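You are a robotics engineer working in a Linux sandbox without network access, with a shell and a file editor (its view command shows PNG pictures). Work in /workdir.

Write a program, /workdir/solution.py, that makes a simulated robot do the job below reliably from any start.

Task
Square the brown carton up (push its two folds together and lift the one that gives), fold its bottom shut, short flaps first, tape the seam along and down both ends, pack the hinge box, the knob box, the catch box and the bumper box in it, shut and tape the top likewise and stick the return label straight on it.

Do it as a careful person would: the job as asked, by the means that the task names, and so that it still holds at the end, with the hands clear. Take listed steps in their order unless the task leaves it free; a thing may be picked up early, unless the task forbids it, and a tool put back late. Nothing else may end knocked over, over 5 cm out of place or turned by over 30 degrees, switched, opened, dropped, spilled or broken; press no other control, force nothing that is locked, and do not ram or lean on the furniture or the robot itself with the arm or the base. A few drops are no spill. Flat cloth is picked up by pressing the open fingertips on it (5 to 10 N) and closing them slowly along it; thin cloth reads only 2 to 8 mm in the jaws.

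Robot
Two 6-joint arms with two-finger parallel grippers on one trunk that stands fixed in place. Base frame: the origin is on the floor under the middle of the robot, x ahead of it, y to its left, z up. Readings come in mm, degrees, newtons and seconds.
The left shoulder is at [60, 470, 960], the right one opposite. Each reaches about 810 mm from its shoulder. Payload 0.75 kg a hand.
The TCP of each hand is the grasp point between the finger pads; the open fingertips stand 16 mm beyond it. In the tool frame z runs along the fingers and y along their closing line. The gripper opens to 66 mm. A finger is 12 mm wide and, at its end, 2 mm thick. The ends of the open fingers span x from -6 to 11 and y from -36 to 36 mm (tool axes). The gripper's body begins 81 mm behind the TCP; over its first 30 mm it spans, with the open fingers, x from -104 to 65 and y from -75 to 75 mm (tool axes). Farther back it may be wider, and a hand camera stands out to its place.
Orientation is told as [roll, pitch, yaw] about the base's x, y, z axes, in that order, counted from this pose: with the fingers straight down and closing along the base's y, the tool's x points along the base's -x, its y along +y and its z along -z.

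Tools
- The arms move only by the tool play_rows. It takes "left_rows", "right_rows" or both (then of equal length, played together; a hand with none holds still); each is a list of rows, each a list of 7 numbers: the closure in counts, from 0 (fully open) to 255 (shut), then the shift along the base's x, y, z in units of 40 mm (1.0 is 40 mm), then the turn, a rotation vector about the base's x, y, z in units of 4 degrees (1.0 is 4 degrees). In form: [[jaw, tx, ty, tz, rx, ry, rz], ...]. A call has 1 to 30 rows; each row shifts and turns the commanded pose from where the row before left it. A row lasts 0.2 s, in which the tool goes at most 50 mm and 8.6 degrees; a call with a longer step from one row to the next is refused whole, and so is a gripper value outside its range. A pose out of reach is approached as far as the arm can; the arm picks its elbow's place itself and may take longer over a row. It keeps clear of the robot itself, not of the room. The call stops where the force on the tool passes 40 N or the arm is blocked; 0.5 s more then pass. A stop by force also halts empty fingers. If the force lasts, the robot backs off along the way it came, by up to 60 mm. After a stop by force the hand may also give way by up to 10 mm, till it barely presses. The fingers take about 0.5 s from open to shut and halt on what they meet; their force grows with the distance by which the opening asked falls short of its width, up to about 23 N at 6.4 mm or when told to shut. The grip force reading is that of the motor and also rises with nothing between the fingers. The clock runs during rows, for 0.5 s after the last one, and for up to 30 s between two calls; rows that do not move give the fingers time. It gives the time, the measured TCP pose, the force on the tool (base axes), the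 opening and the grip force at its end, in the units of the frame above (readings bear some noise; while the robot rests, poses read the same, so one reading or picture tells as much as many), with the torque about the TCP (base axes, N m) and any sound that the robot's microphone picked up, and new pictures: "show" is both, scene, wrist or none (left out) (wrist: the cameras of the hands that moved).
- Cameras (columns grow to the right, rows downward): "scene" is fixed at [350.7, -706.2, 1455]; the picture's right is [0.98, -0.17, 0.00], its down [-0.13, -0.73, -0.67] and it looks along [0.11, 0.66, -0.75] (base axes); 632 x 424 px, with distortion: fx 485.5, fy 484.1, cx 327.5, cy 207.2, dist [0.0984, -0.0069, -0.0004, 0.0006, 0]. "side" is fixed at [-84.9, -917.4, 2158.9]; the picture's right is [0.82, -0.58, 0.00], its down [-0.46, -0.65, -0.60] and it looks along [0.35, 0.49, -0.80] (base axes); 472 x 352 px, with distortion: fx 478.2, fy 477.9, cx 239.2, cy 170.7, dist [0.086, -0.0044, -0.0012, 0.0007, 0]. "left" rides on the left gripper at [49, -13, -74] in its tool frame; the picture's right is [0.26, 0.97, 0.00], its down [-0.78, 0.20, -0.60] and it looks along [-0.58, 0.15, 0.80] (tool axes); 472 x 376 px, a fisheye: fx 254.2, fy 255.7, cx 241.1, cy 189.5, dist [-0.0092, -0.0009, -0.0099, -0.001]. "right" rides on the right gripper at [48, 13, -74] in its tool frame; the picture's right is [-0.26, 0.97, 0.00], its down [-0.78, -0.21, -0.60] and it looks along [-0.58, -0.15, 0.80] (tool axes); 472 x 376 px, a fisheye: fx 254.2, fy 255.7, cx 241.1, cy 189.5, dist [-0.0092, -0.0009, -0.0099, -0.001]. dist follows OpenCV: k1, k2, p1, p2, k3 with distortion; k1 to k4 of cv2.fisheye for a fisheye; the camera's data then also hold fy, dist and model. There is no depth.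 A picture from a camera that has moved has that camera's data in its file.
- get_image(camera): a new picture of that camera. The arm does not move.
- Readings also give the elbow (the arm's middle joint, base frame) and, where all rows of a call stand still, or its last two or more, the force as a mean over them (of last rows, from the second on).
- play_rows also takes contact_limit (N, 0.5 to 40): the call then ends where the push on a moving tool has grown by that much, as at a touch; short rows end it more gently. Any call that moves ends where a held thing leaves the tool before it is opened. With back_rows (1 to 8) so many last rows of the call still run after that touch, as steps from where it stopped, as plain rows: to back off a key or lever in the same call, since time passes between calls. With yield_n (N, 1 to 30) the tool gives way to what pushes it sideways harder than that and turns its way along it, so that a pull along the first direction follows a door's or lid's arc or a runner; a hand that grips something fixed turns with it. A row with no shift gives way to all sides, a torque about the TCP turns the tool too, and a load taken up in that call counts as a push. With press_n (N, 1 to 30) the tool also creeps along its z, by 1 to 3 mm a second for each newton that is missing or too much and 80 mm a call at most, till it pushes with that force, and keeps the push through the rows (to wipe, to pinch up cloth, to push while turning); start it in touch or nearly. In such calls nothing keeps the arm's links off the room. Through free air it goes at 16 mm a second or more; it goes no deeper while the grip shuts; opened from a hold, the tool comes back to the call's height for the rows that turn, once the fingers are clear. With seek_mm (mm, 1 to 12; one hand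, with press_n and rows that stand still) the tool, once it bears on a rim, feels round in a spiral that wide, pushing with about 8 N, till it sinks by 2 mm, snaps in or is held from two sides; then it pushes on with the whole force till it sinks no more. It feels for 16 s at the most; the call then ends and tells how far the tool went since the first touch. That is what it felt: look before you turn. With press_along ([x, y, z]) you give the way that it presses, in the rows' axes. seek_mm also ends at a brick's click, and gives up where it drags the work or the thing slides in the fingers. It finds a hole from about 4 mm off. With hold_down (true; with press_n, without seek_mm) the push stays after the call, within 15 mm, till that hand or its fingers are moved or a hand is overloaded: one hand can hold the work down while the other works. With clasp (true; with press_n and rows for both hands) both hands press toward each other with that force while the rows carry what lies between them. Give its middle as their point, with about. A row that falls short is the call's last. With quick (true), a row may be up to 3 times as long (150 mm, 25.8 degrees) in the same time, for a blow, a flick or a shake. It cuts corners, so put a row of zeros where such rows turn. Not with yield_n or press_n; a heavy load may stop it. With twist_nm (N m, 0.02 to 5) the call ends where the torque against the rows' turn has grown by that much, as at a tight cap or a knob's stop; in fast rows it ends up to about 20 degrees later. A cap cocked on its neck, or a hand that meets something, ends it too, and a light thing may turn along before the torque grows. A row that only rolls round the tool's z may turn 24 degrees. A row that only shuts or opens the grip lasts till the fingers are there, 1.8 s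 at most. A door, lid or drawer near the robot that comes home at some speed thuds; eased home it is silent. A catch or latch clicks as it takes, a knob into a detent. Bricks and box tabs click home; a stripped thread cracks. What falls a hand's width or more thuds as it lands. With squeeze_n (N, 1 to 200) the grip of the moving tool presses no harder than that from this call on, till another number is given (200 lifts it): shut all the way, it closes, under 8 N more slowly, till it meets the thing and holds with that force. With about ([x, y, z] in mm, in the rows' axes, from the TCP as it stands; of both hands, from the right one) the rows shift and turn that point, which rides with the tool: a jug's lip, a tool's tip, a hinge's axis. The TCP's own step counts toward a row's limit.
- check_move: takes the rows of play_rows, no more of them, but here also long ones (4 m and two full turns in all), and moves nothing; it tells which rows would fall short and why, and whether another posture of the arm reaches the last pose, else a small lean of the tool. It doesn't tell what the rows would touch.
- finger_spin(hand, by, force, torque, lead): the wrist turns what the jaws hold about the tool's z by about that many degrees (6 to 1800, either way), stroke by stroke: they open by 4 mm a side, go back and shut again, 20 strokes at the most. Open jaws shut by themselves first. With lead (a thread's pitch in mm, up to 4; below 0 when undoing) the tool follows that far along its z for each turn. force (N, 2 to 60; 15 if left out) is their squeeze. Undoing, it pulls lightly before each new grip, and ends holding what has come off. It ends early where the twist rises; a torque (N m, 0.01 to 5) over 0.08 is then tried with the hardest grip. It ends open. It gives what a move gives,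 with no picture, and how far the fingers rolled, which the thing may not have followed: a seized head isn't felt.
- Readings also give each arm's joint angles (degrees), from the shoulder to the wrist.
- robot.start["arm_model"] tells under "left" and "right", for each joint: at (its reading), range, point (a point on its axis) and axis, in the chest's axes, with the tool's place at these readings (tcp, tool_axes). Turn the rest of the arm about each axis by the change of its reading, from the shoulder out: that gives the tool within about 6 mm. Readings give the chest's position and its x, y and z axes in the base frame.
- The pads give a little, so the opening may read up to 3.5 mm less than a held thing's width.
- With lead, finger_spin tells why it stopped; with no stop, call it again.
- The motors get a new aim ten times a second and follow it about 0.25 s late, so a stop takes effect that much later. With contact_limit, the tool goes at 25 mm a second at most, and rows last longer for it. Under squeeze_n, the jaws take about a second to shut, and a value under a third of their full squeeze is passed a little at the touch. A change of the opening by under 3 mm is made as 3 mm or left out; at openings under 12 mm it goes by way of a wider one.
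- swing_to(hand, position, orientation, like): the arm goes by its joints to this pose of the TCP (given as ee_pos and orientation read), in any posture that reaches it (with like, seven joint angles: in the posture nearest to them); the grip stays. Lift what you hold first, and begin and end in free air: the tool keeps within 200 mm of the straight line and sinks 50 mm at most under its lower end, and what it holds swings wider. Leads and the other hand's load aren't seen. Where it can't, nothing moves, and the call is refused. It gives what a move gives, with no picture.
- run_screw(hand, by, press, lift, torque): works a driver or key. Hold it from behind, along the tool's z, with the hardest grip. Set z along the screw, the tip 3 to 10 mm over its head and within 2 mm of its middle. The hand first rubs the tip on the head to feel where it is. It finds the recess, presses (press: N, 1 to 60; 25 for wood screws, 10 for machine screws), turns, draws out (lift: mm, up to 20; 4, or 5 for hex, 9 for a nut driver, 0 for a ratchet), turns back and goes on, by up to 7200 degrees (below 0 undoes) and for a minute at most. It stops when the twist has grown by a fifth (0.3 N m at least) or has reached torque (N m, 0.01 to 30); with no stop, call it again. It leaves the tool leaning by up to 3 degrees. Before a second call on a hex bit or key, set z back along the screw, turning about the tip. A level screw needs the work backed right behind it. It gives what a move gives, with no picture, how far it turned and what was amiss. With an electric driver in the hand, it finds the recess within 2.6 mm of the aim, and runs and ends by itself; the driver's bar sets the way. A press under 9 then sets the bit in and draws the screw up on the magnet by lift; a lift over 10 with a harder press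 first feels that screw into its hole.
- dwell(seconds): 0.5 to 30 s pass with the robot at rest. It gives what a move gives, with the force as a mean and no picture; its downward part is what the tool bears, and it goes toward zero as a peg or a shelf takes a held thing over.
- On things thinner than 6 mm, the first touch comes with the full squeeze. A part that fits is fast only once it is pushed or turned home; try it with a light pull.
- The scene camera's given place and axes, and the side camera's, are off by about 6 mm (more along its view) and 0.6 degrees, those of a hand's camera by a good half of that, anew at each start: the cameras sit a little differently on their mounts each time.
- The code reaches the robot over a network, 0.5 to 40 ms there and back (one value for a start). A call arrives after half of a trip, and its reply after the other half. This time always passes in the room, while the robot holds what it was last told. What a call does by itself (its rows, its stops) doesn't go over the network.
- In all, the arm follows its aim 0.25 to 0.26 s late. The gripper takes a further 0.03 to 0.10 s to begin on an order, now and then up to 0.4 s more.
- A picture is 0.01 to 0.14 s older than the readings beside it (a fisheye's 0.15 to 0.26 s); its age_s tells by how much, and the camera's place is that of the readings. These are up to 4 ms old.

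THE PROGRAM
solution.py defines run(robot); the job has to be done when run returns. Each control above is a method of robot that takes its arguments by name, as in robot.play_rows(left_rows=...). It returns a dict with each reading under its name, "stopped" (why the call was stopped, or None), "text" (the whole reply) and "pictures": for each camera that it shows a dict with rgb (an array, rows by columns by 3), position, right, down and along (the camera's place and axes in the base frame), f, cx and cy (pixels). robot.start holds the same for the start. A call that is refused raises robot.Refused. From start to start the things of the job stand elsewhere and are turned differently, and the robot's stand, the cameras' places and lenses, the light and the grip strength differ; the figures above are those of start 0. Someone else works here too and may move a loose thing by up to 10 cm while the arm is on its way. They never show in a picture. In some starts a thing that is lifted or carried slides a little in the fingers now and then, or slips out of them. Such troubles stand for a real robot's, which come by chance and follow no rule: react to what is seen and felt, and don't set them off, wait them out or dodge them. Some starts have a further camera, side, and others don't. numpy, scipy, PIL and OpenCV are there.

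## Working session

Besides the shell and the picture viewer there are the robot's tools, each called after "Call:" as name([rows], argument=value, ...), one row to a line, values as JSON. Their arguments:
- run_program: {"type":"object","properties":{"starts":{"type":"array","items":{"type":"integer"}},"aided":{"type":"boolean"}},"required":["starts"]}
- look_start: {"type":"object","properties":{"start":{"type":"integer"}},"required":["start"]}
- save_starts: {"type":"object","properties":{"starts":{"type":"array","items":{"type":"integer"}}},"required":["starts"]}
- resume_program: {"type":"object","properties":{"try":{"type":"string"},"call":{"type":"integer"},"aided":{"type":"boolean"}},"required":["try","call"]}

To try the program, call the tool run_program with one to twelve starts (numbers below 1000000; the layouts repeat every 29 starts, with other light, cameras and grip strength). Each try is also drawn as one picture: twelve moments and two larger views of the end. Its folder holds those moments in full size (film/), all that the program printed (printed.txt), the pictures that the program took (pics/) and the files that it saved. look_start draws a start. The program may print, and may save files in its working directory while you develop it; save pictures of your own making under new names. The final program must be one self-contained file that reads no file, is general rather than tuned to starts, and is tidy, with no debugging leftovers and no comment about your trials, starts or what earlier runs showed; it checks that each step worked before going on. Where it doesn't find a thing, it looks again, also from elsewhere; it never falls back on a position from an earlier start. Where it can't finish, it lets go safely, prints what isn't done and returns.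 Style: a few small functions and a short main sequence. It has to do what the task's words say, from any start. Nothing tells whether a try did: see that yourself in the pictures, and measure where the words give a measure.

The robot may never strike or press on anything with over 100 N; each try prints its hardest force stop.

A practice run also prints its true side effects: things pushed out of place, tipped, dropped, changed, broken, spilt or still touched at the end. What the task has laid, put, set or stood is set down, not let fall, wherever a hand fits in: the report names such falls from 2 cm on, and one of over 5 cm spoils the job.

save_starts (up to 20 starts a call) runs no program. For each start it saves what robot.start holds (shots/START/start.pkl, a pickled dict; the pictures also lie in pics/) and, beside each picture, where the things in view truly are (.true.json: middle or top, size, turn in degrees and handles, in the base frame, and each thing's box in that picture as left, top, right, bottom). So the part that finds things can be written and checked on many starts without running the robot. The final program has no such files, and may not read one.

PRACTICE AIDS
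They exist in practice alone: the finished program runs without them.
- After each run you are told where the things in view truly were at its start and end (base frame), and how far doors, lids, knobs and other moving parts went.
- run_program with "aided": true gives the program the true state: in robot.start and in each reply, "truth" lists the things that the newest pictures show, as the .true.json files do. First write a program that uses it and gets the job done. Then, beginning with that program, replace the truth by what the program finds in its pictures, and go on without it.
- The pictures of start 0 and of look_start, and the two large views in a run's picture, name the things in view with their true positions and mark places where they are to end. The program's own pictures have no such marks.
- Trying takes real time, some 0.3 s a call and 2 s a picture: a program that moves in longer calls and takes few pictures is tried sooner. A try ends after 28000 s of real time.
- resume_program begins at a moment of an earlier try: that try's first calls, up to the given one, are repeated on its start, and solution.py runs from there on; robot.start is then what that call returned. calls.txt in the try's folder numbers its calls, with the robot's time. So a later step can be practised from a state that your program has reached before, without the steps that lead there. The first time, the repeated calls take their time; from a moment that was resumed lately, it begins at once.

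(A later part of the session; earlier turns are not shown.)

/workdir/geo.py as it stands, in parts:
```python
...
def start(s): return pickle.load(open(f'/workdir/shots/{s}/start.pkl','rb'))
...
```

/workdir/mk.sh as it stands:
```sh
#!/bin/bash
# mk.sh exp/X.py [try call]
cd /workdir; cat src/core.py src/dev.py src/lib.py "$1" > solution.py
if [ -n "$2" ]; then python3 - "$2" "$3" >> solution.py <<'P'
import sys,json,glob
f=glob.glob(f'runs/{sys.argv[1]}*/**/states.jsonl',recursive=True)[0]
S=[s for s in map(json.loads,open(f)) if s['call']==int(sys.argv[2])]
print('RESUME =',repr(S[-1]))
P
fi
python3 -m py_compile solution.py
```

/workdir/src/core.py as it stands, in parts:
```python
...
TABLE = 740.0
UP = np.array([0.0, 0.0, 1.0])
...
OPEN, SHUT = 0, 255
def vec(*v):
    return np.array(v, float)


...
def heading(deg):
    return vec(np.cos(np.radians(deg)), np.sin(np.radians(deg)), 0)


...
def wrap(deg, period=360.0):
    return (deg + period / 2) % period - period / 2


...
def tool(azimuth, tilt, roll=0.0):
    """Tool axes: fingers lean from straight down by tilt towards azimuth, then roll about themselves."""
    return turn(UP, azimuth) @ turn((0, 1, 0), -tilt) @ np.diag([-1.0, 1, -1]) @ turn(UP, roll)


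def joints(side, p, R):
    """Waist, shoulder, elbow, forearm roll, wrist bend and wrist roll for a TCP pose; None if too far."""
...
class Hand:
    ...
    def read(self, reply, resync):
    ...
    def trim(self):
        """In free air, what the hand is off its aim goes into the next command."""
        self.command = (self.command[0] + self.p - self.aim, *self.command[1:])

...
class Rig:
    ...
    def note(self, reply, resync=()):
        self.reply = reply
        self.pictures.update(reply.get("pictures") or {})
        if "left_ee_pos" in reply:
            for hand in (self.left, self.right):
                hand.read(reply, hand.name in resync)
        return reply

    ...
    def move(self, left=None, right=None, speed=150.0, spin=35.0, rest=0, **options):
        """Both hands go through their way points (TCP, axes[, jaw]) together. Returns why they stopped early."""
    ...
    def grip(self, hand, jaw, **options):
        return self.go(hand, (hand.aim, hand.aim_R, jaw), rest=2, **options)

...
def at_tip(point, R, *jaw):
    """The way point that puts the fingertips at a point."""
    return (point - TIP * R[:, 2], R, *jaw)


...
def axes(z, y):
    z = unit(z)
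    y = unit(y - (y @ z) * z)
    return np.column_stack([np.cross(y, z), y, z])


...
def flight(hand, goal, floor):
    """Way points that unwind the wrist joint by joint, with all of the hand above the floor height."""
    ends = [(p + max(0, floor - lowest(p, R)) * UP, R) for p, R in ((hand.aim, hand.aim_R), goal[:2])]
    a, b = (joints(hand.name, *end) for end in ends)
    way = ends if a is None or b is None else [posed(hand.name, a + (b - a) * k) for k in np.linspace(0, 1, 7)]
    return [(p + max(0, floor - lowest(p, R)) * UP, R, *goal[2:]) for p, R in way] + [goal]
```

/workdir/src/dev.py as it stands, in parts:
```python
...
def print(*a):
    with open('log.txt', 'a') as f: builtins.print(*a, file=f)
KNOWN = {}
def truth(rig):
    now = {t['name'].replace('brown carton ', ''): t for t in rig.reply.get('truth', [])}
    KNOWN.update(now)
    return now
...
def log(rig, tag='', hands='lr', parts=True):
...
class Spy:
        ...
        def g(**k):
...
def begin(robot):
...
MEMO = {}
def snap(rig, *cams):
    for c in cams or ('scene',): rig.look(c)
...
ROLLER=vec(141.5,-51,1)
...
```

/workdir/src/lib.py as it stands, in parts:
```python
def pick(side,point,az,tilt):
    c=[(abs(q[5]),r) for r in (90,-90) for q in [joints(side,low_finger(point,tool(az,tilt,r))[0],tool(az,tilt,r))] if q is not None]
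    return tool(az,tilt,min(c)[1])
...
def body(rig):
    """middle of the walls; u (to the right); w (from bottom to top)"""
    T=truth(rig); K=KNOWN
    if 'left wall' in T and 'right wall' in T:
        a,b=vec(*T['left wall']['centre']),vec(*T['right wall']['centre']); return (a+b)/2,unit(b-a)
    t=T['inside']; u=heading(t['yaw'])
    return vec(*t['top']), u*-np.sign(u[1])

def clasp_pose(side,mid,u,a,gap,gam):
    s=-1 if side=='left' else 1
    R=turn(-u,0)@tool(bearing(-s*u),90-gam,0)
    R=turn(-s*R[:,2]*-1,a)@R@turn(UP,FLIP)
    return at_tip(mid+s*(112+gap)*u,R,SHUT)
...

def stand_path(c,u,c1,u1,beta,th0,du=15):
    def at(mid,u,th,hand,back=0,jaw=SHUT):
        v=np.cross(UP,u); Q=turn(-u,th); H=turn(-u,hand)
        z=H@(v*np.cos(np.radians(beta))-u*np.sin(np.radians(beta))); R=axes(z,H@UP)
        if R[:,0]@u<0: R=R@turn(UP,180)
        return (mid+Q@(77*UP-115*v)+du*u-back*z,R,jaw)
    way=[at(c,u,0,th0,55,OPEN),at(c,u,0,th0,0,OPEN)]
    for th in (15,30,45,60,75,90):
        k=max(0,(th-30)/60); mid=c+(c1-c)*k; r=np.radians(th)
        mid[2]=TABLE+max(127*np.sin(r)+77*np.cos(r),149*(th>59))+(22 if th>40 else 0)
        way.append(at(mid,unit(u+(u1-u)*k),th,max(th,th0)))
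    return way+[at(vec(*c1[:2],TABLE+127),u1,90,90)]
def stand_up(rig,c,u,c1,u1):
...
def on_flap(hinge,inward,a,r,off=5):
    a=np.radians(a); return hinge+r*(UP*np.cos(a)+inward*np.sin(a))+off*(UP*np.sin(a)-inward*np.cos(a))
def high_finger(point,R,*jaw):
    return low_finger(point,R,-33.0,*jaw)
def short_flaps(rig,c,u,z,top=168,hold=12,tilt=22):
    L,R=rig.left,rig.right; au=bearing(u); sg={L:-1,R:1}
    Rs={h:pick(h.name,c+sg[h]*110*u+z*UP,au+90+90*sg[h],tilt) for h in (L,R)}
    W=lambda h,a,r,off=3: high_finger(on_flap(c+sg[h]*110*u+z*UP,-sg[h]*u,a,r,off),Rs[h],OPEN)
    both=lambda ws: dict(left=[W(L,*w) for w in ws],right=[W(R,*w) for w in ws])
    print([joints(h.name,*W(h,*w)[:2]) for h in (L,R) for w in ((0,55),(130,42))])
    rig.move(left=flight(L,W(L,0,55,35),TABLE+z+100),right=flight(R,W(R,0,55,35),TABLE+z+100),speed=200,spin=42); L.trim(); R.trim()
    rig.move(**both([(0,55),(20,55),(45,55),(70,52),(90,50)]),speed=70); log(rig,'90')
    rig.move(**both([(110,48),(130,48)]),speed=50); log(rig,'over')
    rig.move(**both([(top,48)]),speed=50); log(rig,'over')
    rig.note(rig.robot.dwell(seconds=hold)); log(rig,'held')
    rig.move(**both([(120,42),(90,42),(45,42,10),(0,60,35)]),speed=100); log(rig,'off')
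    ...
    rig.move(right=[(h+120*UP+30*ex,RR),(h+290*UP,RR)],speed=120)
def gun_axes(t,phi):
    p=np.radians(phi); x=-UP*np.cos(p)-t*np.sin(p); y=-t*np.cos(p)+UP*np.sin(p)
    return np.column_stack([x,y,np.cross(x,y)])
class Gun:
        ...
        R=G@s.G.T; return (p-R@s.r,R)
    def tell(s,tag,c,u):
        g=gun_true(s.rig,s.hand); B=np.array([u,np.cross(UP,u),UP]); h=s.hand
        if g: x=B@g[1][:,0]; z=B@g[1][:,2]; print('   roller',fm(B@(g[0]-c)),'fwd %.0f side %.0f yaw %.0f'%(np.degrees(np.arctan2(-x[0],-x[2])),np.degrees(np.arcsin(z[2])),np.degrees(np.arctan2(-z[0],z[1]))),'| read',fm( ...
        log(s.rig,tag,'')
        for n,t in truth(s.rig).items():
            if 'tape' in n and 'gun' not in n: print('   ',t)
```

View /workdir/v/m.png

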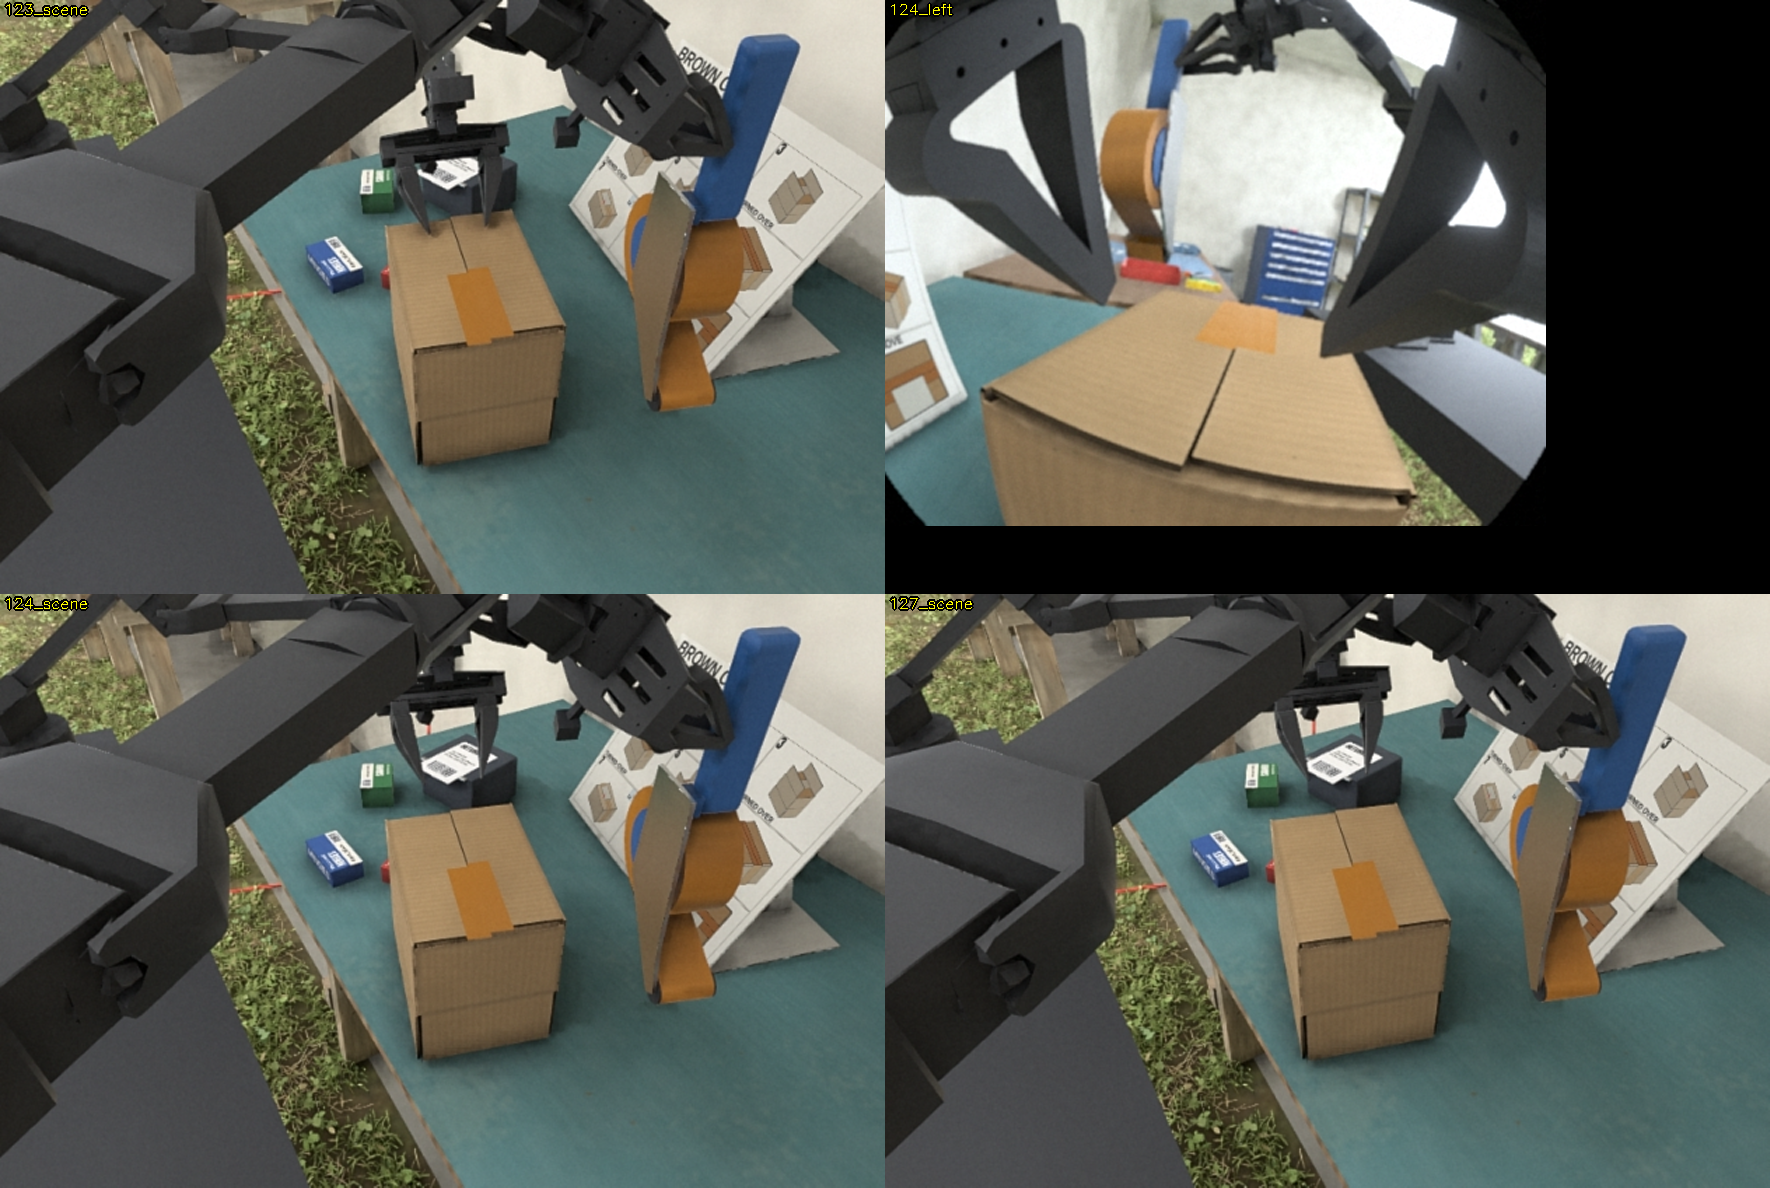

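```bash
cd /workdir; cat t_lay.py; python3 t_lay.py | cut -c1-230
```

```text
import geo,numpy as np
for s in range(29):
    T=geo.truth(s); 
    b=T.get('brown carton back wall')
    if b is None: print(s,list(T)); continue
    a=np.array(b['axis']); u=np.cross([0,0,1],a)[:2]; u/=np.linalg.norm(u)
    if u[1]>0:u=-u
    rf=np.array(b['centre'][:2])+110*u; lf=rf-370*u; yaw=np.degrees(np.arctan2(u[1],u[0]))
    rad=np.degrees(np.arctan2(rf[1]+470,rf[0]-60))
    g=lambda n:(tuple(int(x) for x in T[n]['centre'][:2]),int(T[n]['yaw'])) if n in T else None
    print(s,round(yaw),'rf',rf.round(),'lf',lf.round(),'off',round(yaw+180-rad),'F',g('label feeder'),'G',g('blue tape gun'),'B',[tuple(int(x) for x in t['centre'][:2]) for n,t in T.items() if n.endswith('box')])
0 -74 rf [ 499. -392.] lf [395. -36.] off 96 F ((689, 210), -70) G None B [(485, 105), (460, 200), (572, -20), (546, 325)]
1 -90 rf [ 450. -395.] lf [450. -25.] off 79 F None G None B [(319, 89), (313, 219), (469, 25), (478, 203)]
2 -95 rf [ 379. -480.] lf [ 412. -111.] off 87 F None G ((533, -604), 3) B [(336, 65), (540, 119), (494, -44), (374, -51)]
3 -90 rf [ 450. -395.] lf [450. -25.] off 79 F ((596, 155), -90) G None B [(304, 26), (441, 60), (573, 20), (307, 229)]
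4 -81 rf [ 464. -458.] lf [405. -92.] off 97 F None G None B [(344, 6), (459, 131), (465, -20), (576, -27)]
5 -83 rf [ 465. -544.] lf [ 421. -177.] off 107 F ((561, 50), -90) G None B [(326, -13), (405, 160), (443, -32), (586, -101)]
6 -80 rf [ 541. -333.] lf [474.  31.] off 85 F ((663, 268), -75) G None B [(391, 192), (530, 343), (477, 127), (597, 144)]
7 -93 rf [ 386. -443.] lf [404. -73.] off 82 F None G None B [(379, 216), (398, 9), (492, 56), (324, 121)]
8 -65 rf [ 483. -387.] lf [328. -51.] off 104 F None G None B [(313, 222), (487, 284), (561, -43), (510, 140)]
9 -114 rf [ 340. -508.] lf [ 492. -171.] off 74 F None G None B [(611, -68), (355, -51), (462, 58), (452, -29)]
10 -77 rf [ 530. -498.] lf [ 445. -138.] off 107 F None G ((495, -673), 20) B [(306, 23), (341, 195), (407, 23), (451, -78)]
11 -96 rf [ 482. -435.] lf [523. -68.] off 79 F ((605, 151), -68) G None B [(353, 87), (451, 185), (472, 20), (323, -9)]
12 -108 rf [ 404. -400.] lf [515. -47.] off 61 F ((654, 134), -104) G None B [(479, 29), (361, 195), (299, -64), (453, 179)]
13 -89 rf [ 523. -480.] lf [ 516. -110.] off 92 F None G None B [(498, 28), (372, 156), (396, 14), (597, 49)]
14 -95 rf [ 437. -267.] lf [467. 102.] off 57 F ((636, 181), -94) G None B [(306, 136), (482, 251), (328, 253), (385, 160)]
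15 -80 rf [ 473. -288.] lf [410.  76.] off 76 F ((556, 320), -93) G None B [(375, 179), (308, 296), (534, 162), (419, 286)]
16 -68 rf [ 462. -555.] lf [ 321. -213.] off 124 F None G None B [(572, -130), (420, -51), (406, 128), (292, -99)]
17 -67 rf [ 486. -354.] lf [338. -15.] off 98 F None G None B [(353, 106), (459, 246), (485, 104), (609, 89)]
18 -70 rf [ 509. -363.] lf [380. -16.] off 97 F None G None B [(345, 168), (524, 306), (461, 153), (405, 70)]
19 -54 rf [ 608. -380.] lf [390. -81.] off 117 F None G None B [(547, 23), (399, 52), (496, 230), (526, 116)]
20 -90 rf [ 500. -395.] lf [500. -25.] off 80 F ((646, 155), -90) G None B [(400, 75), (371, 194), (525, 44), (507, 203)]
21 -78 rf [ 470. -406.] lf [393. -44.] off 93 F None G None B [(333, 44), (344, 241), (474, 77), (453, 182)]
22 -74 rf [ 392. -291.] lf [288.  65.] off 78 F ((549, 257), -84) G None B [(409, 166), (333, 383), (531, 121), (350, 277)]
23 -88 rf [ 499. -370.] lf [488.  -0.] off 79 F ((596, 144), -81) G None B [(374, 48), (365, 218), (482, 92), (462, 191)]
24 -62 rf [ 584. -341.] lf [410. -15.] off 104 F ((599, 147), -63) G None B [(338, 108), (375, 237), (458, 134), (476, 239)]
25 -103 rf [ 473. -426.] lf [558. -66.] off 71 F ((614, 51), -119) G None B [(416, 255), (375, 108), (350, -179), (386, 3)]
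26 -70 rf [ 471. -474.] lf [ 346. -127.] off 111 F None G None B [(307, 232), (307, 79), (443, 84), (405, -35)]
27 -80 rf [ 500. -307.] lf [437.  57.] off 79 F ((694, 186), -90) G None B [(383, 134), (572, 221), (533, 123), (485, 248)]
28 -86 rf [ 484. -498.] lf [ 458. -129.] off 98 F None G ((565, -587), 21) B [(407, -44), (358, 110), (516, -46), (503, 102)]
```

```bash
cd /workdir; python3 - <<'E'
from geo import *
s=start(6)
for side in ('left','right'):
    m=s['arm_model'][side]
    print(side, m if not isinstance(m,dict) else {k:(v if k!='joints' else None) for k,v in m.items()})
    for j in (m.get('joints') or []): print('  ',j)
print([k for k in s])
E
cat exp/id.py | head -30; cat t_cl2.py | head -40
```

```text
left {'at': [27.03, 12.28, 0.0, 89.22, -0.08, 79.4, 26.84], 'range': [[-175.0, 175.0], [-104.0, 70.0], [0.0, 0.0], [2.0, 178.0], [-175.0, 175.0], [-105.0, 126.0], [-175.0, 175.0]], 'point': [[60.0, 470.0, -48.0], [60.0, 470.0, 0.0], [60.0, 470.0, 0.0], [168.7, 414.6, 280.5], [343.3, 325.5, 240.6], [430.5, 281.0, 220.7], [429.1, 281.8, 115.9]], 'axis': [[0.0, 0.0, -1.0], [0.4545, 0.8908, 0.0], [0.0, 0.0, 0.0], [0.4545, 0.8908, 0.0], [-0.8729, 0.4453, 0.1993], [0.4547, 0.8906, 0.0014], [0.0134, -0.0083, 0.9999]], 'slides': [False, False, False, False, False, False, False], 'tcp': [427.9, 282.6, 20.9], 'tool_axes': [[-0.9999, 0.0028, 0.0126], [0.0029, 1.0, 0.0083], [-0.0126, 0.0083, -0.9999]]}
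right {'at': [51.5, 13.91, 0.0, 82.38, -0.02, 84.58, 51.18], 'range': [[-175.0, 175.0], [-104.0, 70.0], [0.0, 0.0], [2.0, 178.0], [-175.0, 175.0], [-105.0, 126.0], [-175.0, 175.0]], 'point': [[60.0, -470.0, -48.0], [60.0, -470.0, 0.0], [60.0, -470.0, 0.0], [140.9, -368.3, 276.9], [264.7, -212.7, 254.9], [326.5, -135.0, 244.0], [325.6, -136.2, 139.3]], 'axis': [[0.0, 0.0, 1.0], [-0.7826, 0.6226, 0.0], [0.0, 0.0, 0.0], [-0.7826, 0.6226, 0.0], [0.6188, 0.7778, -0.1096], [-0.7826, 0.6225, -0.0003], [-0.0093, -0.0122, -0.9999]], 'slides': [False, False, False, False, False, False, False], 'tcp': [324.8, -137.4, 44.3], 'tool_axes': [[-1.0, -0.0046, 0.0085], [-0.0047, 0.9999, -0.0121], [-0.0085, -0.0122, -0.9999]]}
['stopped', 'text', 'time_s', 'left_ee_pos', 'left_orientation', 'left_contact_force', 'left_ft_torque', 'left_gripper_width', 'left_grasp_force', 'left_joint angles', 'left_elbow', 'right_ee_pos', 'right_orientation', 'right_contact_force', 'right_ft_torque', 'right_gripper_width', 'right_grasp_force', 'right_joint angles', 'right_elbow', 'chest position', 'chest axes', 'pictures', 'arm_model']
def fk(side,q):
    h=heading(q[0]); up=np.radians(q[1]+11.3); fo=np.radians(q[1]+q[2])
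    w=SHOULDER[side]+305.9*(np.sin(up)*h+np.cos(up)*UP)+300*(np.sin(fo)*h+np.cos(fo)*UP)
    R=tool(q[0],180-q[1]-q[2])@Rotation.from_euler('ZYZ',q[3:],degrees=True).as_matrix()
    return w+200*R[:,2],R
def run(robot):
    import json
    rig=Rig(Spy(robot)); c,u,v=flat_frame(truth(rig)); rng=np.random.default_rng(layout(rig))
    def rec(h,tag):
        with open('id.jsonl','a') as f: f.write(json.dumps(dict(side=h.name,tag=tag,call=CALLS[0],p=h.p.tolist(),R=h.R.tolist(),aim=h.aim.tolist(),aim_R=h.aim_R.tolist(),F=h.force.tolist(),T=rig.reply[h.name+'_ft_torque'],q=h.q.tolist()))+'\n')
    def swing(h,p,R):
        o=Rotation.from_matrix(R@tool(0,0).T).as_euler('xyz',degrees=True)
        rig.note(robot_.swing_to(hand=h.name,position=list(map(float,p)),orientation=list(map(float,o)))); h.aim,h.aim_R=p,R
    robot_=rig.robot
    home={'left':(vec(330,420,1020),tool(0,10)),'right':(vec(330,-520,1020),tool(0,10))}
    for h in (rig.left,rig.right): swing(h,*home[h.name]); rec(h,'swing')
    for h in (rig.left,rig.right):
        n=0
        while n<16:
            p=c+vec(rng.uniform(-140,40),rng.uniform(-200,200),rng.uniform(70,300))
            az=bearing(p-SHOULDER[h.name])+rng.uniform(-60,60); R=tool(az,rng.uniform(0,60),rng.choice([0,0,90,-90])+rng.uniform(-20,20))
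            q=joints(h.name,p,R)
            if q is None or not(q[1]<62 and 25<q[2]<150 and 22<q[4]<112 and abs(q[3])<110 and abs(q[5])<140): continue
            cam=p+R@vec(49,0,-74); d=R@vec(-0.58,0,0.8)
            if d[2]>-0.3 or np.linalg.norm((cam+d*(TABLE-cam[2])/d[2]-c)[:2])>170 or (p-200*R[:,2])[0]<170 or p[0]>520: continue
            q0=joints(h.name,h.aim,h.aim_R)
            s=rng.choice([-1,1],6)*vec(3,3,3,5,5,5)
            path=[fk(h.name,q0+(q-s-q0)*k/8) for k in range(1,9)]
            if min(x[0][2] for x in path)<800 or max(x[0][0] for x in path)>570: continue
            n+=1
from base import *
import builtins,json; print=builtins.print
L=[json.loads(l) for l in open('runs/023_start6/truth.jsonl')]
for l in L:
  if 'left_ee_pos' not in l or l['call']%4 and l['call']<36: continue
  o=[]
  for s in SIDES:
    R=Rotation.from_euler("xyz", l[s+"_orientation"], degrees=True).as_matrix() @ tool(0, 0)
    o+= [joints(s,vec(*l[s+'_ee_pos']),R), vec(*l[s+'_joint angles'])]
  print(l['call'],l['fn'],l['time_s'],*o)
```

View /workdir/start0/pics/000_side.png

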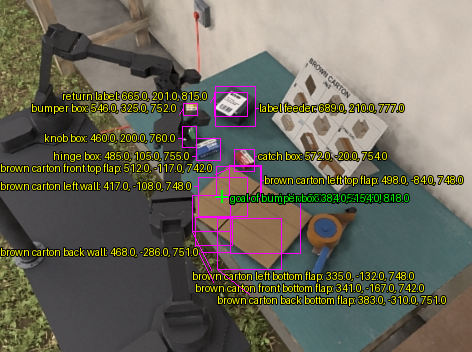

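```bash
cd /workdir; cat src/core.py src/dev.py src/lib.py > base.py; cat > t_tape.py <<'E'
from base import *
import builtins; print=builtins.print
def branch(q,flip):
    return vec(*q[:3],wrap(q[3]+180),-q[4],wrap(q[5]+180)) if flip else q
LO,HI=vec(-175,-104,2,-175,-105,-175),vec(175,70,178,175,126,175)
def track(side,path):
    qs=[joints(side,*w[:2]) for w in path]
    if any(q is None for q in qs): return -99,None
    best=(-99,None)
    for f in (0,1):
        Q=np.array([branch(q,f) for q in qs]); Q=np.degrees(np.unwrap(np.radians(Q),axis=0))
        s=min((Q-LO)[:,1:].min(),(HI-Q)[:,1:].min(),np.abs(Q[:,4]).min()-8)
        best=max(best,(s,Q),key=lambda a:a[0])
    return best
def stroke(c,psi,Z,al,gx,roll):
    t=heading(psi+180); out=[]
    for s,z,phi in ((-150,-50,0),(-122,-60,0),(-122,0,0),(-110,12,5),(-50,12,10),(30,12,20),(110,12,35),(122,0,45),(122,-60,48),(122,-65,33),(150,-40,30)):
        G=gun_axes(t,phi); r=vec(*c,TABLE+Z+z)+s*t
        p=r+G@(vec(gx,-17.5,0)-ROLLER); a=np.radians(al)
        zz=-G[:,2]*np.cos(a)+G[:,0]*np.sin(a); R=axes(zz,G[:,1]*roll); out.append((p,R))
    return out
if __name__=='__main__':
  for al in (10,30,45):
   for roll in (1,-1):
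    w=stroke((410,-100),-35,178,al,-45,roll); print('alpha',al,'roll',roll,'fisheye up' if w[0][1][2,0]>0 else 'fisheye down')
    for psi in (0,-20,-35,-50,-65):
        print('  psi',psi,[[int(track('right',stroke((x,y),psi,Z,al,-45,roll))[0]) for Z in (178,108)] for x in (390,430) for y in (-50,-110,-170)])
  s,Q=track('right',stroke((410,-100),-35,178,30,-45,1)); print(Q); print(np.array([w[0] for w in stroke((410,-100),-35,178,30,-45,1)]))
  s,Q=track('right',stroke((410,-100),-35,108,30,-45,-1)); print(Q)
E
python3 t_tape.py
```

```text
alpha 10 roll 1 fisheye up
  psi 0 [[7, 5], [15, 10], [13, 10], [-99, 4], [16, 13], [18, 15]]
  psi -20 [[-50, -39], [-47, -35], [-45, -32], [-39, -29], [-33, -24], [-25, -18]]
  psi -35 [[-76, -65], [-71, -61], [-68, -57], [-71, -59], [-65, -54], [-60, -49]]
  psi -50 [[-91, -84], [-86, -79], [-83, -75], [-90, -81], [-84, -75], [-79, -70]]
  psi -65 [[13, 8], [-3, -3], [-92, -87], [10, 6], [-95, -90], [-91, -85]]
alpha 10 roll -1 fisheye down
  psi 0 [[20, 18], [21, 20], [13, 10], [-99, 4], [16, 13], [18, 15]]
  psi -20 [[9, 20], [13, 25], [9, 25], [10, 22], [10, 26], [9, 27]]
  psi -35 [[6, 17], [6, 20], [5, 21], [4, 16], [5, 19], [7, 21]]
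  psi -50 [[3, 16], [5, 19], [4, 19], [3, 15], [3, 17], [6, 19]]
  psi -65 [[13, 8], [8, 22], [3, 19], [10, 7], [7, 19], [4, 19]]
alpha 30 roll 1 fisheye up
  psi 0 [[-99, -44], [-99, -41], [-99, -39], [-99, -99], [-99, -14], [-1, -3]]
  psi -20 [[-72, -98], [-77, -99], [-79, -99], [-73, -99], [-79, -99], [-82, -79]]
  psi -35 [[-66, -82], [-72, -91], [-76, -97], [-64, -81], [-71, -91], [-75, -99]]
  psi -50 [[-60, -71], [-68, -81], [-73, -88], [-57, -69], [-65, -79], [-71, -87]]
  psi -65 [[-99, -99], [0, -1], [-69, -80], [-99, -99], [-59, -99], [-67, -78]]
alpha 30 roll -1 fisheye down
  psi 0 [[-8, -1], [-99, 0], [-99, 5], [-99, -99], [-99, 6], [0, 8]]
  psi -20 [[10, -3], [10, 0], [15, 6], [11, 0], [12, 3], [9, 9]]
  psi -35 [[14, 1], [15, 4], [12, 2], [16, 5], [12, 3], [9, -2]]
  psi -50 [[2, 0], [8, 1], [12, -1], [5, 1], [11, 1], [12, -1]]
  psi -65 [[-99, -99], [0, -1], [0, -1], [-99, -99], [0, -2], [1, 0]]
alpha 45 roll 1 fisheye up
  psi 0 [[-99, -99], [-99, -85], [-49, -84], [-99, -99], [-99, -99], [-99, -99]]
  psi -20 [[-50, -64], [-55, -71], [-59, -77], [-49, -64], [-54, -71], [-57, -77]]
  psi -35 [[-45, -57], [-51, -64], [-57, -70], [-42, -53], [-49, -61], [-55, -69]]
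  psi -50 [[-99, -52], [-51, -61], [-56, -67], [-99, -49], [-47, -58], [-52, -64]]
  psi -65 [[-99, -99], [-99, -99], [-55, -65], [-99, -99], [-99, -99], [-51, -61]]
alpha 45 roll -1 fisheye down
  psi 0 [[-99, -99], [-99, 3], [11, 0], [-99, -99], [-99, -99], [-99, -99]]
  psi -20 [[33, 20], [30, 17], [30, 17], [26, 20], [26, 17], [24, 17]]
  psi -35 [[34, 23], [35, 22], [35, 22], [37, 26], [36, 24], [32, 20]]
  psi -50 [[-99, 7], [25, 13], [28, 17], [-99, 7], [28, 16], [30, 20]]
  psi -65 [[-99, -99], [-99, -99], [21, 7], [-99, -99], [-99, -99], [22, 9]]
[[ 17.  14.  92.  61.  37. 104.]
 [ 20.  12.  97.  64.  33. 101.]
 [ 20.   9.  89.  51.  39. 117.]
 [ 25.   5.  92.  45.  35. 121.]
 [ 37.  -2. 100.  27.  24. 137.]
 [ 59.  -4. 105. -36.  23. 198.]
 [ 82.   4.  99. -69.  44. 226.]
 [ 89.  11.  98. -78.  53. 230.]
 [ 91.  18. 102. -87.  54. 242.]
 [ 83.   9. 108. -82.  41. 246.]
 [ 85.   8. 103. -74.  42. 239.]]
[[ 561. -204. 1054.]
 [ 538. -188. 1044.]
 [ 538. -188. 1104.]
 [ 515. -172. 1119.]
 [ 452. -128. 1119.]
 [ 360.  -63. 1117.]
 [ 255.   10. 1102.]
 [ 222.   33. 1074.]
 [ 215.   37. 1008.]
 [ 250.   13. 1028.]
 [ 235.   24. 1056.]]
[[  17.   19.   99.   77.   33.  -96.]
 [  20.   17.  104.   83.   30. -101.]
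 [  20.   12.   98.   66.   33.  -82.]
 [  25.    8.  102.   62.   27.  -79.]
 [  37.    2.  110.   52.   14.  -68.]
 [  59.   -0.  114.  -68.   14.   52.]
 [  82.    9.  108.  -83.   41.   64.]
 [  89.   17.  104.  -87.   51.   65.]
 [  91.   26.  106.  -95.   54.   76.]
 [  83.   16.  113.  -97.   41.   85.]
 [  85.   14.  109.  -88.   40.   78.]]
```

```bash
cd /workdir; cat > t_tape2.py <<'E'
from t_tape import *
def stroke(c,psi,Z,al,gx):
    t=heading(psi); out=[]
    for s,z,phi in ((-150,-50,0),(-122,-60,0),(-122,0,0),(-110,12,5),(-50,12,10),(30,12,15),(110,12,25),(122,0,45),(122,-60,48),(122,-65,33),(150,-40,30)):
        G=gun_axes(t,phi); r=vec(*c,TABLE+Z+z)+s*t
        p=r+G@(vec(gx,-17.5,0)-ROLLER); a=np.radians(al)
        zz=G[:,2]*np.cos(a)+G[:,0]*np.sin(a); R=axes(zz,-G[:,1]*-1); out.append((p,R))
    return out
for gx in (-80,):
  for al in (25,35,45,55,65):
    w=stroke((410,-100),-35,178,al,gx); print('alpha',al,'fisheye up' if w[0][1][2,0]>0 else 'fisheye down')
    for psi in (-20,-30,-40,-50,-65):
        print('  psi',psi,[[int(track('right',stroke((x,y),psi,Z,al,gx))[0]) for Z in (178,108)] for x in (390,430) for y in (-50,-110,-170)])
s,Q=track('right',stroke((410,-100),-38,178,45,-80)); print(np.c_[Q,[w[0] for w in stroke((410,-100),-38,178,45,-80)]])
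s,Q=track('right',stroke((410,-100),-38,108,45,-80)); print(Q)
E
python3 t_tape2.py
```

```text
alpha 25 fisheye down
  psi -20 [[-99, -3], [0, -1], [2, 1], [-99, -99], [-99, -99], [-99, -99]]
  psi -30 [[5, 0], [2, -2], [0, -2], [1, 0], [-1, -3], [-1, -3]]
  psi -40 [[12, 0], [11, -1], [11, 2], [13, 0], [9, 1], [4, -1]]
  psi -50 [[10, -2], [12, 1], [12, 0], [12, 0], [12, 1], [11, -2]]
  psi -65 [[6, -3], [12, 6], [11, 0], [8, 0], [12, 2], [10, -3]]
alpha 35 fisheye down
  psi -20 [[-99, -99], [-99, -99], [-99, -99], [-99, -99], [-99, -99], [-99, -99]]
  psi -30 [[17, 6], [14, 2], [13, 0], [-99, -99], [-99, 0], [-99, 0]]
  psi -40 [[26, 15], [22, 13], [19, 9], [23, 14], [19, 9], [15, 4]]
  psi -50 [[26, 13], [27, 14], [26, 13], [29, 16], [27, 14], [23, 13]]
  psi -65 [[17, 10], [26, 13], [25, 11], [20, 13], [25, 12], [25, 12]]
alpha 45 fisheye down
  psi -20 [[-99, -99], [-99, -99], [-99, -99], [-99, -99], [-99, -99], [-99, -99]]
  psi -30 [[-99, 10], [-99, 14], [-99, 14], [-99, -99], [-99, -99], [-99, -99]]
  psi -40 [[32, 27], [34, 22], [31, 19], [13, 19], [22, 20], [21, 17]]
  psi -50 [[42, 29], [41, 29], [37, 26], [38, 32], [39, 28], [35, 23]]
  psi -65 [[-99, 23], [37, 26], [39, 26], [-99, 25], [39, 27], [40, 27]]
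alpha 55 fisheye down
  psi -20 [[-99, -99], [-99, -99], [-99, -99], [-99, -99], [-99, -99], [-99, -99]]
  psi -30 [[-99, -99], [-99, -99], [-99, -99], [-99, -99], [-99, -99], [-99, -99]]
  psi -40 [[19, 22], [25, 24], [20, 23], [-99, -99], [-99, -99], [-99, -99]]
  psi -50 [[31, 37], [39, 37], [33, 36], [-99, 29], [32, 29], [29, 28]]
  psi -65 [[-99, 20], [35, 40], [45, 40], [-99, -99], [22, 37], [45, 42]]
alpha 65 fisheye down
  psi -20 [[-99, -99], [-99, -99], [-99, -99], [-99, -99], [-99, -99], [-99, -99]]
  psi -30 [[-99, -99], [-99, -99], [-99, -99], [-99, -99], [-99, -99], [-99, -99]]
  psi -40 [[-99, -99], [-99, 14], [-99, 14], [-99, -99], [-99, -99], [-99, -99]]
  psi -50 [[-99, 31], [25, 32], [20, 29], [-99, 21], [-99, 22], [-99, 21]]
  psi -65 [[-99, -99], [-99, 34], [35, 43], [-99, -99], [-99, 29], [33, 41]]
[[  72.    6.   88.  -21.   45.   30.  265.   12. 1090.]
 [  68.    4.   92.  -18.   41.   25.  287.   -5. 1080.]
 [  68.    4.   81.  -15.   52.   21.  287.   -5. 1140.]
 [  62.    2.   80.   -4.   52.   13.  312.  -24. 1154.]
 [  48.    1.   82.   13.   52.   -4.  374.  -73. 1154.]
 [  31.    6.   76.   29.   60.  -21.  453. -135. 1153.]
 [  14.   21.   58.   44.   75.  -29.  546. -207. 1145.]
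 [   4.   43.   35.   59.   90.  -22.  610. -258. 1098.]
 [   3.   45.   46.   62.   86.  -31.  618. -263. 1031.]
 [   9.   29.   64.   53.   73.  -39.  578. -233. 1057.]
 [   8.   31.   54.   50.   78.  -35.  592. -243. 1087.]]
[[ 72.   8.  99. -27.  33.  38.]
 [ 68.   7. 102. -24.  29.  33.]
 [ 68.   5.  94. -18.  39.  26.]
 [ 62.   2.  94.  -6.  39.  15.]
 [ 48.   1.  95.  16.  39.  -9.]
 [ 31.   6.  90.  35.  48. -30.]
 [ 14.  20.  73.  47.  66. -39.]
 [  4.  42.  52.  60.  82. -35.]
 [  3.  47.  55.  63.  80. -41.]
 [  9.  32.  73.  56.  66. -49.]
 [  8.  32.  67.  53.  69. -45.]]
```

```bash
cd /workdir; cp src/lib.py src/lib_old.py; python3 - <<'E'
s=open('src/core.py').read()
s+='''

class Frame:
    """A place on the table, with u along the thing and v to the left of u."""

    def __init__(self, x, y, yaw):
        self.c, self.yaw, self.u, self.v = vec(x, y, TABLE), yaw, heading(yaw), heading(yaw + 90)

    def at(self, s, w, z):
        return self.c + s * self.u + w * self.v + z * UP

    def of(self, p):
        return np.array([self.u, self.v, UP]) @ (p - self.c)
'''
open('src/core.py','w').write(s)
s=open('src/lib.py').read()
a=s.index('def clasp_pose'); b=s.index('def stand_path')
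s=s[:a]+s[b:]
a=s.index('def short_flaps')
s=s[:a]+'''def standing(rig):
    T=truth(rig)
    if 'inside' not in T and 'brown carton' not in T: snap(rig,'left'); T=truth(rig)
    if 'inside' not in T and 'brown carton' not in T: snap(rig,'scene'); T=truth(rig)
    t=T.get('inside') or T['brown carton']; yaw=wrap(t['yaw']+45,180)-45
    if 'inside' in T: return Frame(*t['top'][:2],yaw)
    print('no inside',t); K=KNOWN['inside']; c=vec(*t['centre']); v=heading(yaw+90); c=c+v*75*np.sign((vec(*K['top'])-c)@v)
    return Frame(*c[:2],yaw)
def short_flaps(rig,F,z,top=160,hold=12,tilt=22):
    L,R=rig.left,rig.right; sg={L:-1,R:1}
    Rs={h:pick(h.name,F.at(sg[h]*110,0,z),F.yaw+90+90*sg[h],tilt) for h in (L,R)}
    W=lambda h,a,r,off=3: high_finger(on_flap(F.at(sg[h]*110,0,z),-sg[h]*F.u,a,r,off),Rs[h],OPEN)
    both=lambda ws: dict(left=[W(L,*w) for w in ws],right=[W(R,*w) for w in ws])
    print([joints(h.name,*W(h,*w)[:2]) for h in (L,R) for w in ((0,55,35),(130,42))])
    rig.move(left=flight(L,W(L,0,55,35),TABLE+z+100),right=flight(R,W(R,0,55,35),TABLE+z+100),speed=200,spin=42); L.trim(); R.trim()
    rig.move(**both([(0,55),(20,55),(45,55),(70,52),(90,50)]),speed=70); log(rig,'90')
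    rig.move(**both([(110,48),(130,48),(top,48)]),speed=50); log(rig,'over')
    rig.note(rig.robot.dwell(seconds=hold)); log(rig,'held')
    rig.move(**both([(120,42),(90,42),(45,42,10),(0,60,35)]),speed=100); log(rig,'off')
def long_flaps(rig,F,z,tilt=48,hold=7):
    L,R=rig.left,rig.right; sg={L:1,R:-1}
    Rs={L:tool(F.yaw-45,tilt),R:tool(F.yaw+90,tilt)}
    W=lambda h,a,r,off=4,up=0: at_tip(on_flap(F.at(0,sg[h]*76,z+up),-sg[h]*F.v,a,r,off),Rs[h],SHUT)
    both=lambda ws: dict(left=[W(L,*w) for w in ws],right=[W(R,*w) for w in ws])
    print([joints(h.name,*W(h,*w)[:2]) for h in (L,R) for w in ((0,58,30,40),(90,50))])
    rig.move(left=flight(L,W(L,0,58,30,40),TABLE+z+95),right=flight(R,W(R,0,58,30,40),TABLE+z+95),speed=200,spin=42); L.trim(); R.trim()
    rig.move(**both([(0,58,25),(0,58),(20,58),(45,56)]),speed=60); log(rig,'45')
    rig.move(**both([(70,52),(90,48),(90,48,-4)]),speed=60); log(rig,'90')
    rig.note(rig.robot.dwell(seconds=hold)); log(rig,'held')
    rig.move(**both([(60,54),(30,56,15,30)]),speed=100); log(rig,'off')
def hold_flaps(rig,F,z,at=-15,tilt=45):
    L=rig.left; W=lambda az,h: at_tip(F.at(at,0,z+h),tool(F.yaw-az,tilt),OPEN)
    print([joints('left',*W(*w)[:2]) for w in ((35,70),(60,0))])
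    rig.move(left=W(35,70),rest=2); L.trim()
    rig.move(left=[W(35,30),W(58,0),W(58,-8)],speed=60); log(rig,'holding')
def take_gun(rig,at=-80):
    R=rig.right; g=MEMO['gun']; a=g[3]; ex,ey=heading(a),heading(a+90)
    h=vec(*g[:3])+at*ex-17*ey; RR=tool(a,8)
    rig.move(right=flight(R,(h+70*UP,RR,OPEN),TABLE+200),speed=200,spin=42); R.trim()
    rig.move(right=(h-3*UP,RR),speed=80); rig.grip(R,SHUT); log(rig,'gun','r')
    rig.move(right=[(h+120*UP+30*ex,RR),(h+290*UP,RR)],speed=120)
    RR=tool(45,45)
    rig.move(right=(vec(400,-420,1150),RR),spin=30)
    rig.move(right=(R.aim,RR),squeeze_n=6,rest=12); rig.move(right=(R.aim,RR),squeeze_n=200,rest=5)
'''+s[s.index('def gun_axes'):]
s=s.replace("def tell(s,tag,c,u):","def tell(s,tag,F):\n        c,u=F.c,F.u")
open('src/lib.py','w').write(s)
E
cat > exp/f1.py <<'E'
def run(robot):
    rig=begin(robot); L,R=rig.left,rig.right
    snap(rig,'scene'); c,u=body(rig); W=Frame(410,-100,-45)
    rig.move(left=flight(L,(vec(330,150,1080),tool(-45,30)),TABLE+200),speed=200,spin=42)
    stand_up(rig,c,u,W.c,W.u); F=standing(rig)
    short_flaps(rig,F,173.3); F=standing(rig)
    long_flaps(rig,F,177.3); F=standing(rig)
    MEMO['gun']=[601,-462,769,37]
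    rig.move(left=at_tip(F.at(-60,60,300),tool(F.yaw-35,45),OPEN),right=(R.aim-60*F.v+60*UP,R.aim_R))
    take_gun(rig); snap(rig,'left','scene'); MEMO['gy']=-np.sign(R.R[:,1]@F.u); Gun(rig,R).tell('hang',F)
E
./mk.sh exp/f1.py 023_start6 37
```

```text
(no output)
```

Call:
resume_program(try="023_start6", call=37, aided=true)

```text
start 6: the program ran to its end; ended at 115 s after 30 calls; force stops 0; side effects: return gun is still touched; picture: runs/036_start6/film.png
truly, at the start (base frame, mm): brown carton middle [493.0, -78.0, 742.0], turned -79.0 degrees; hinge box middle [391.0, 192.0, 755.0], turned 93.0 degrees; brown carton inside top [450.0, -86.0, 818.0], turned -79.0 degrees; knob box middle [530.0, 343.0, 760.0], turned -116.0 degrees; catch box middle [477.0, 127.0, 754.0], turned 36.0 degrees; bumper box middle [597.0, 144.0, 752.0], turned -108.0 degrees; return label middle [637.0, 261.0, 815.0], turned -75.0 degrees; brown carton front bottom flap middle [406.0, -94.0, 742.0], turned to 0.0 degrees (shut 90.0, open 0.0); brown carton left bottom flap middle [404.0, -59.0, 748.0], turned to 0.0 degrees (shut 90.0, open 0.0); brown carton back bottom flap middle [434.0, -242.0, 751.0], turned to 0.0 degrees (shut 90.0, open 0.0); label feeder middle [663.0, 268.0, 777.0], turned -75.0 degrees; brown carton right bottom flap middle [444.0, -275.0, 744.0], turned to -0.0 degrees (shut 90.0, open 0.0); brown carton left wall middle [487.0, -43.0, 748.0], turned to 2.0 degrees (shut 90.0, open 0.0); brown carton back wall middle [521.0, -225.0, 751.0], turned to 178.0 degrees (shut 90.0, open 0.0); brown carton right wall middle [528.0, -260.0, 744.0], turned to 2.0 degrees (shut 90.0, open 0.0); brown carton left top flap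 middle [570.0, -28.0, 748.0], turned to 0.0 degrees (shut 90.0, open 0.0)
truly, at the end (base frame, mm): brown carton middle [370.0, -98.0, 742.0], turned -90.0 degrees; hinge box middle [391.0, 192.0, 755.0], turned 93.0 degrees; brown carton inside top [325.0, -99.0, 818.0], turned -90.0 degrees; knob box middle [530.0, 343.0, 760.0], turned -116.0 degrees; catch box middle [477.0, 127.0, 754.0], turned 36.0 degrees; bumper box middle [597.0, 144.0, 752.0], turned -108.0 degrees; return label middle [637.0, 261.0, 815.0], turned -75.0 degrees; blue tape gun middle [467.0, -363.0, 1137.0], turned 41.0 degrees; brown carton back wall middle [370.0, -116.0, 894.0], turned to 96.8 degrees (shut 90.0, open 0.0); brown carton back top flap middle [459.0, -115.0, 894.0], turned to 0.1 degrees (shut 90.0, open 0.0); brown carton back bottom flap middle [281.0, -117.0, 899.0], turned to -6.6 degrees (shut 90.0, open 0.0); brown carton left wall middle [369.0, 5.0, 818.0], turned to 83.2 degrees (shut 90.0, open 0.0); brown carton left top flap middle [454.0, 5.0, 818.0], turned to -0.0 degrees (shut 90.0, open 0.0); brown carton left bottom flap middle [284.0, 3.0, 818.0], turned to 0.8 degrees (shut 90.0, open 0.0); brown carton right wall middle [371.0, -219.0, 818.0], turned to 83.2 degrees (shut 90.0, open 0.0); brown carton front top flap middle [459.0, -98.0, 742.0], turned to 1.0 degrees (shut 90.0, open 0.0)
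truly, parts that move: brown carton front bottom flap turns from 90 (shut) to 0 (open) degrees: 0 at the start, -1.6 to 0 on the way, 0 at the end; brown carton left bottom flap turns from 90 (shut) to 0 (open) degrees: 0 at the start, 0 to 0.9 on the way, 0.8 at the end; brown carton back bottom flap turns from 90 (shut) to 0 (open) degrees: 0 at the start, -20.7 to 0 on the way, -6.6 at the end; brown carton right bottom flap turns from 90 (shut) to 0 (open) degrees: -0 at the start, -0 to 3.6 on the way, 1.4 at the end; brown carton left wall turns from 90 (shut) to 0 (open) degrees: 2 at the start, 2 to 134.6 on the way, 83.2 at the end; brown carton back wall turns from 90 (shut) to 0 (open) degrees: 178 at the start, 45.4 to 178 on the way, 96.8 at the end; brown carton right wall turns from 90 (shut) to 0 (open) degrees: 2 at the start, 2 to 134.6 on the way, 83.2 at the end; brown carton left top flap turns from 90 (shut) to 0 (open) degrees: 0 at the start, 0 to 0 on the way, -0 at the end
```

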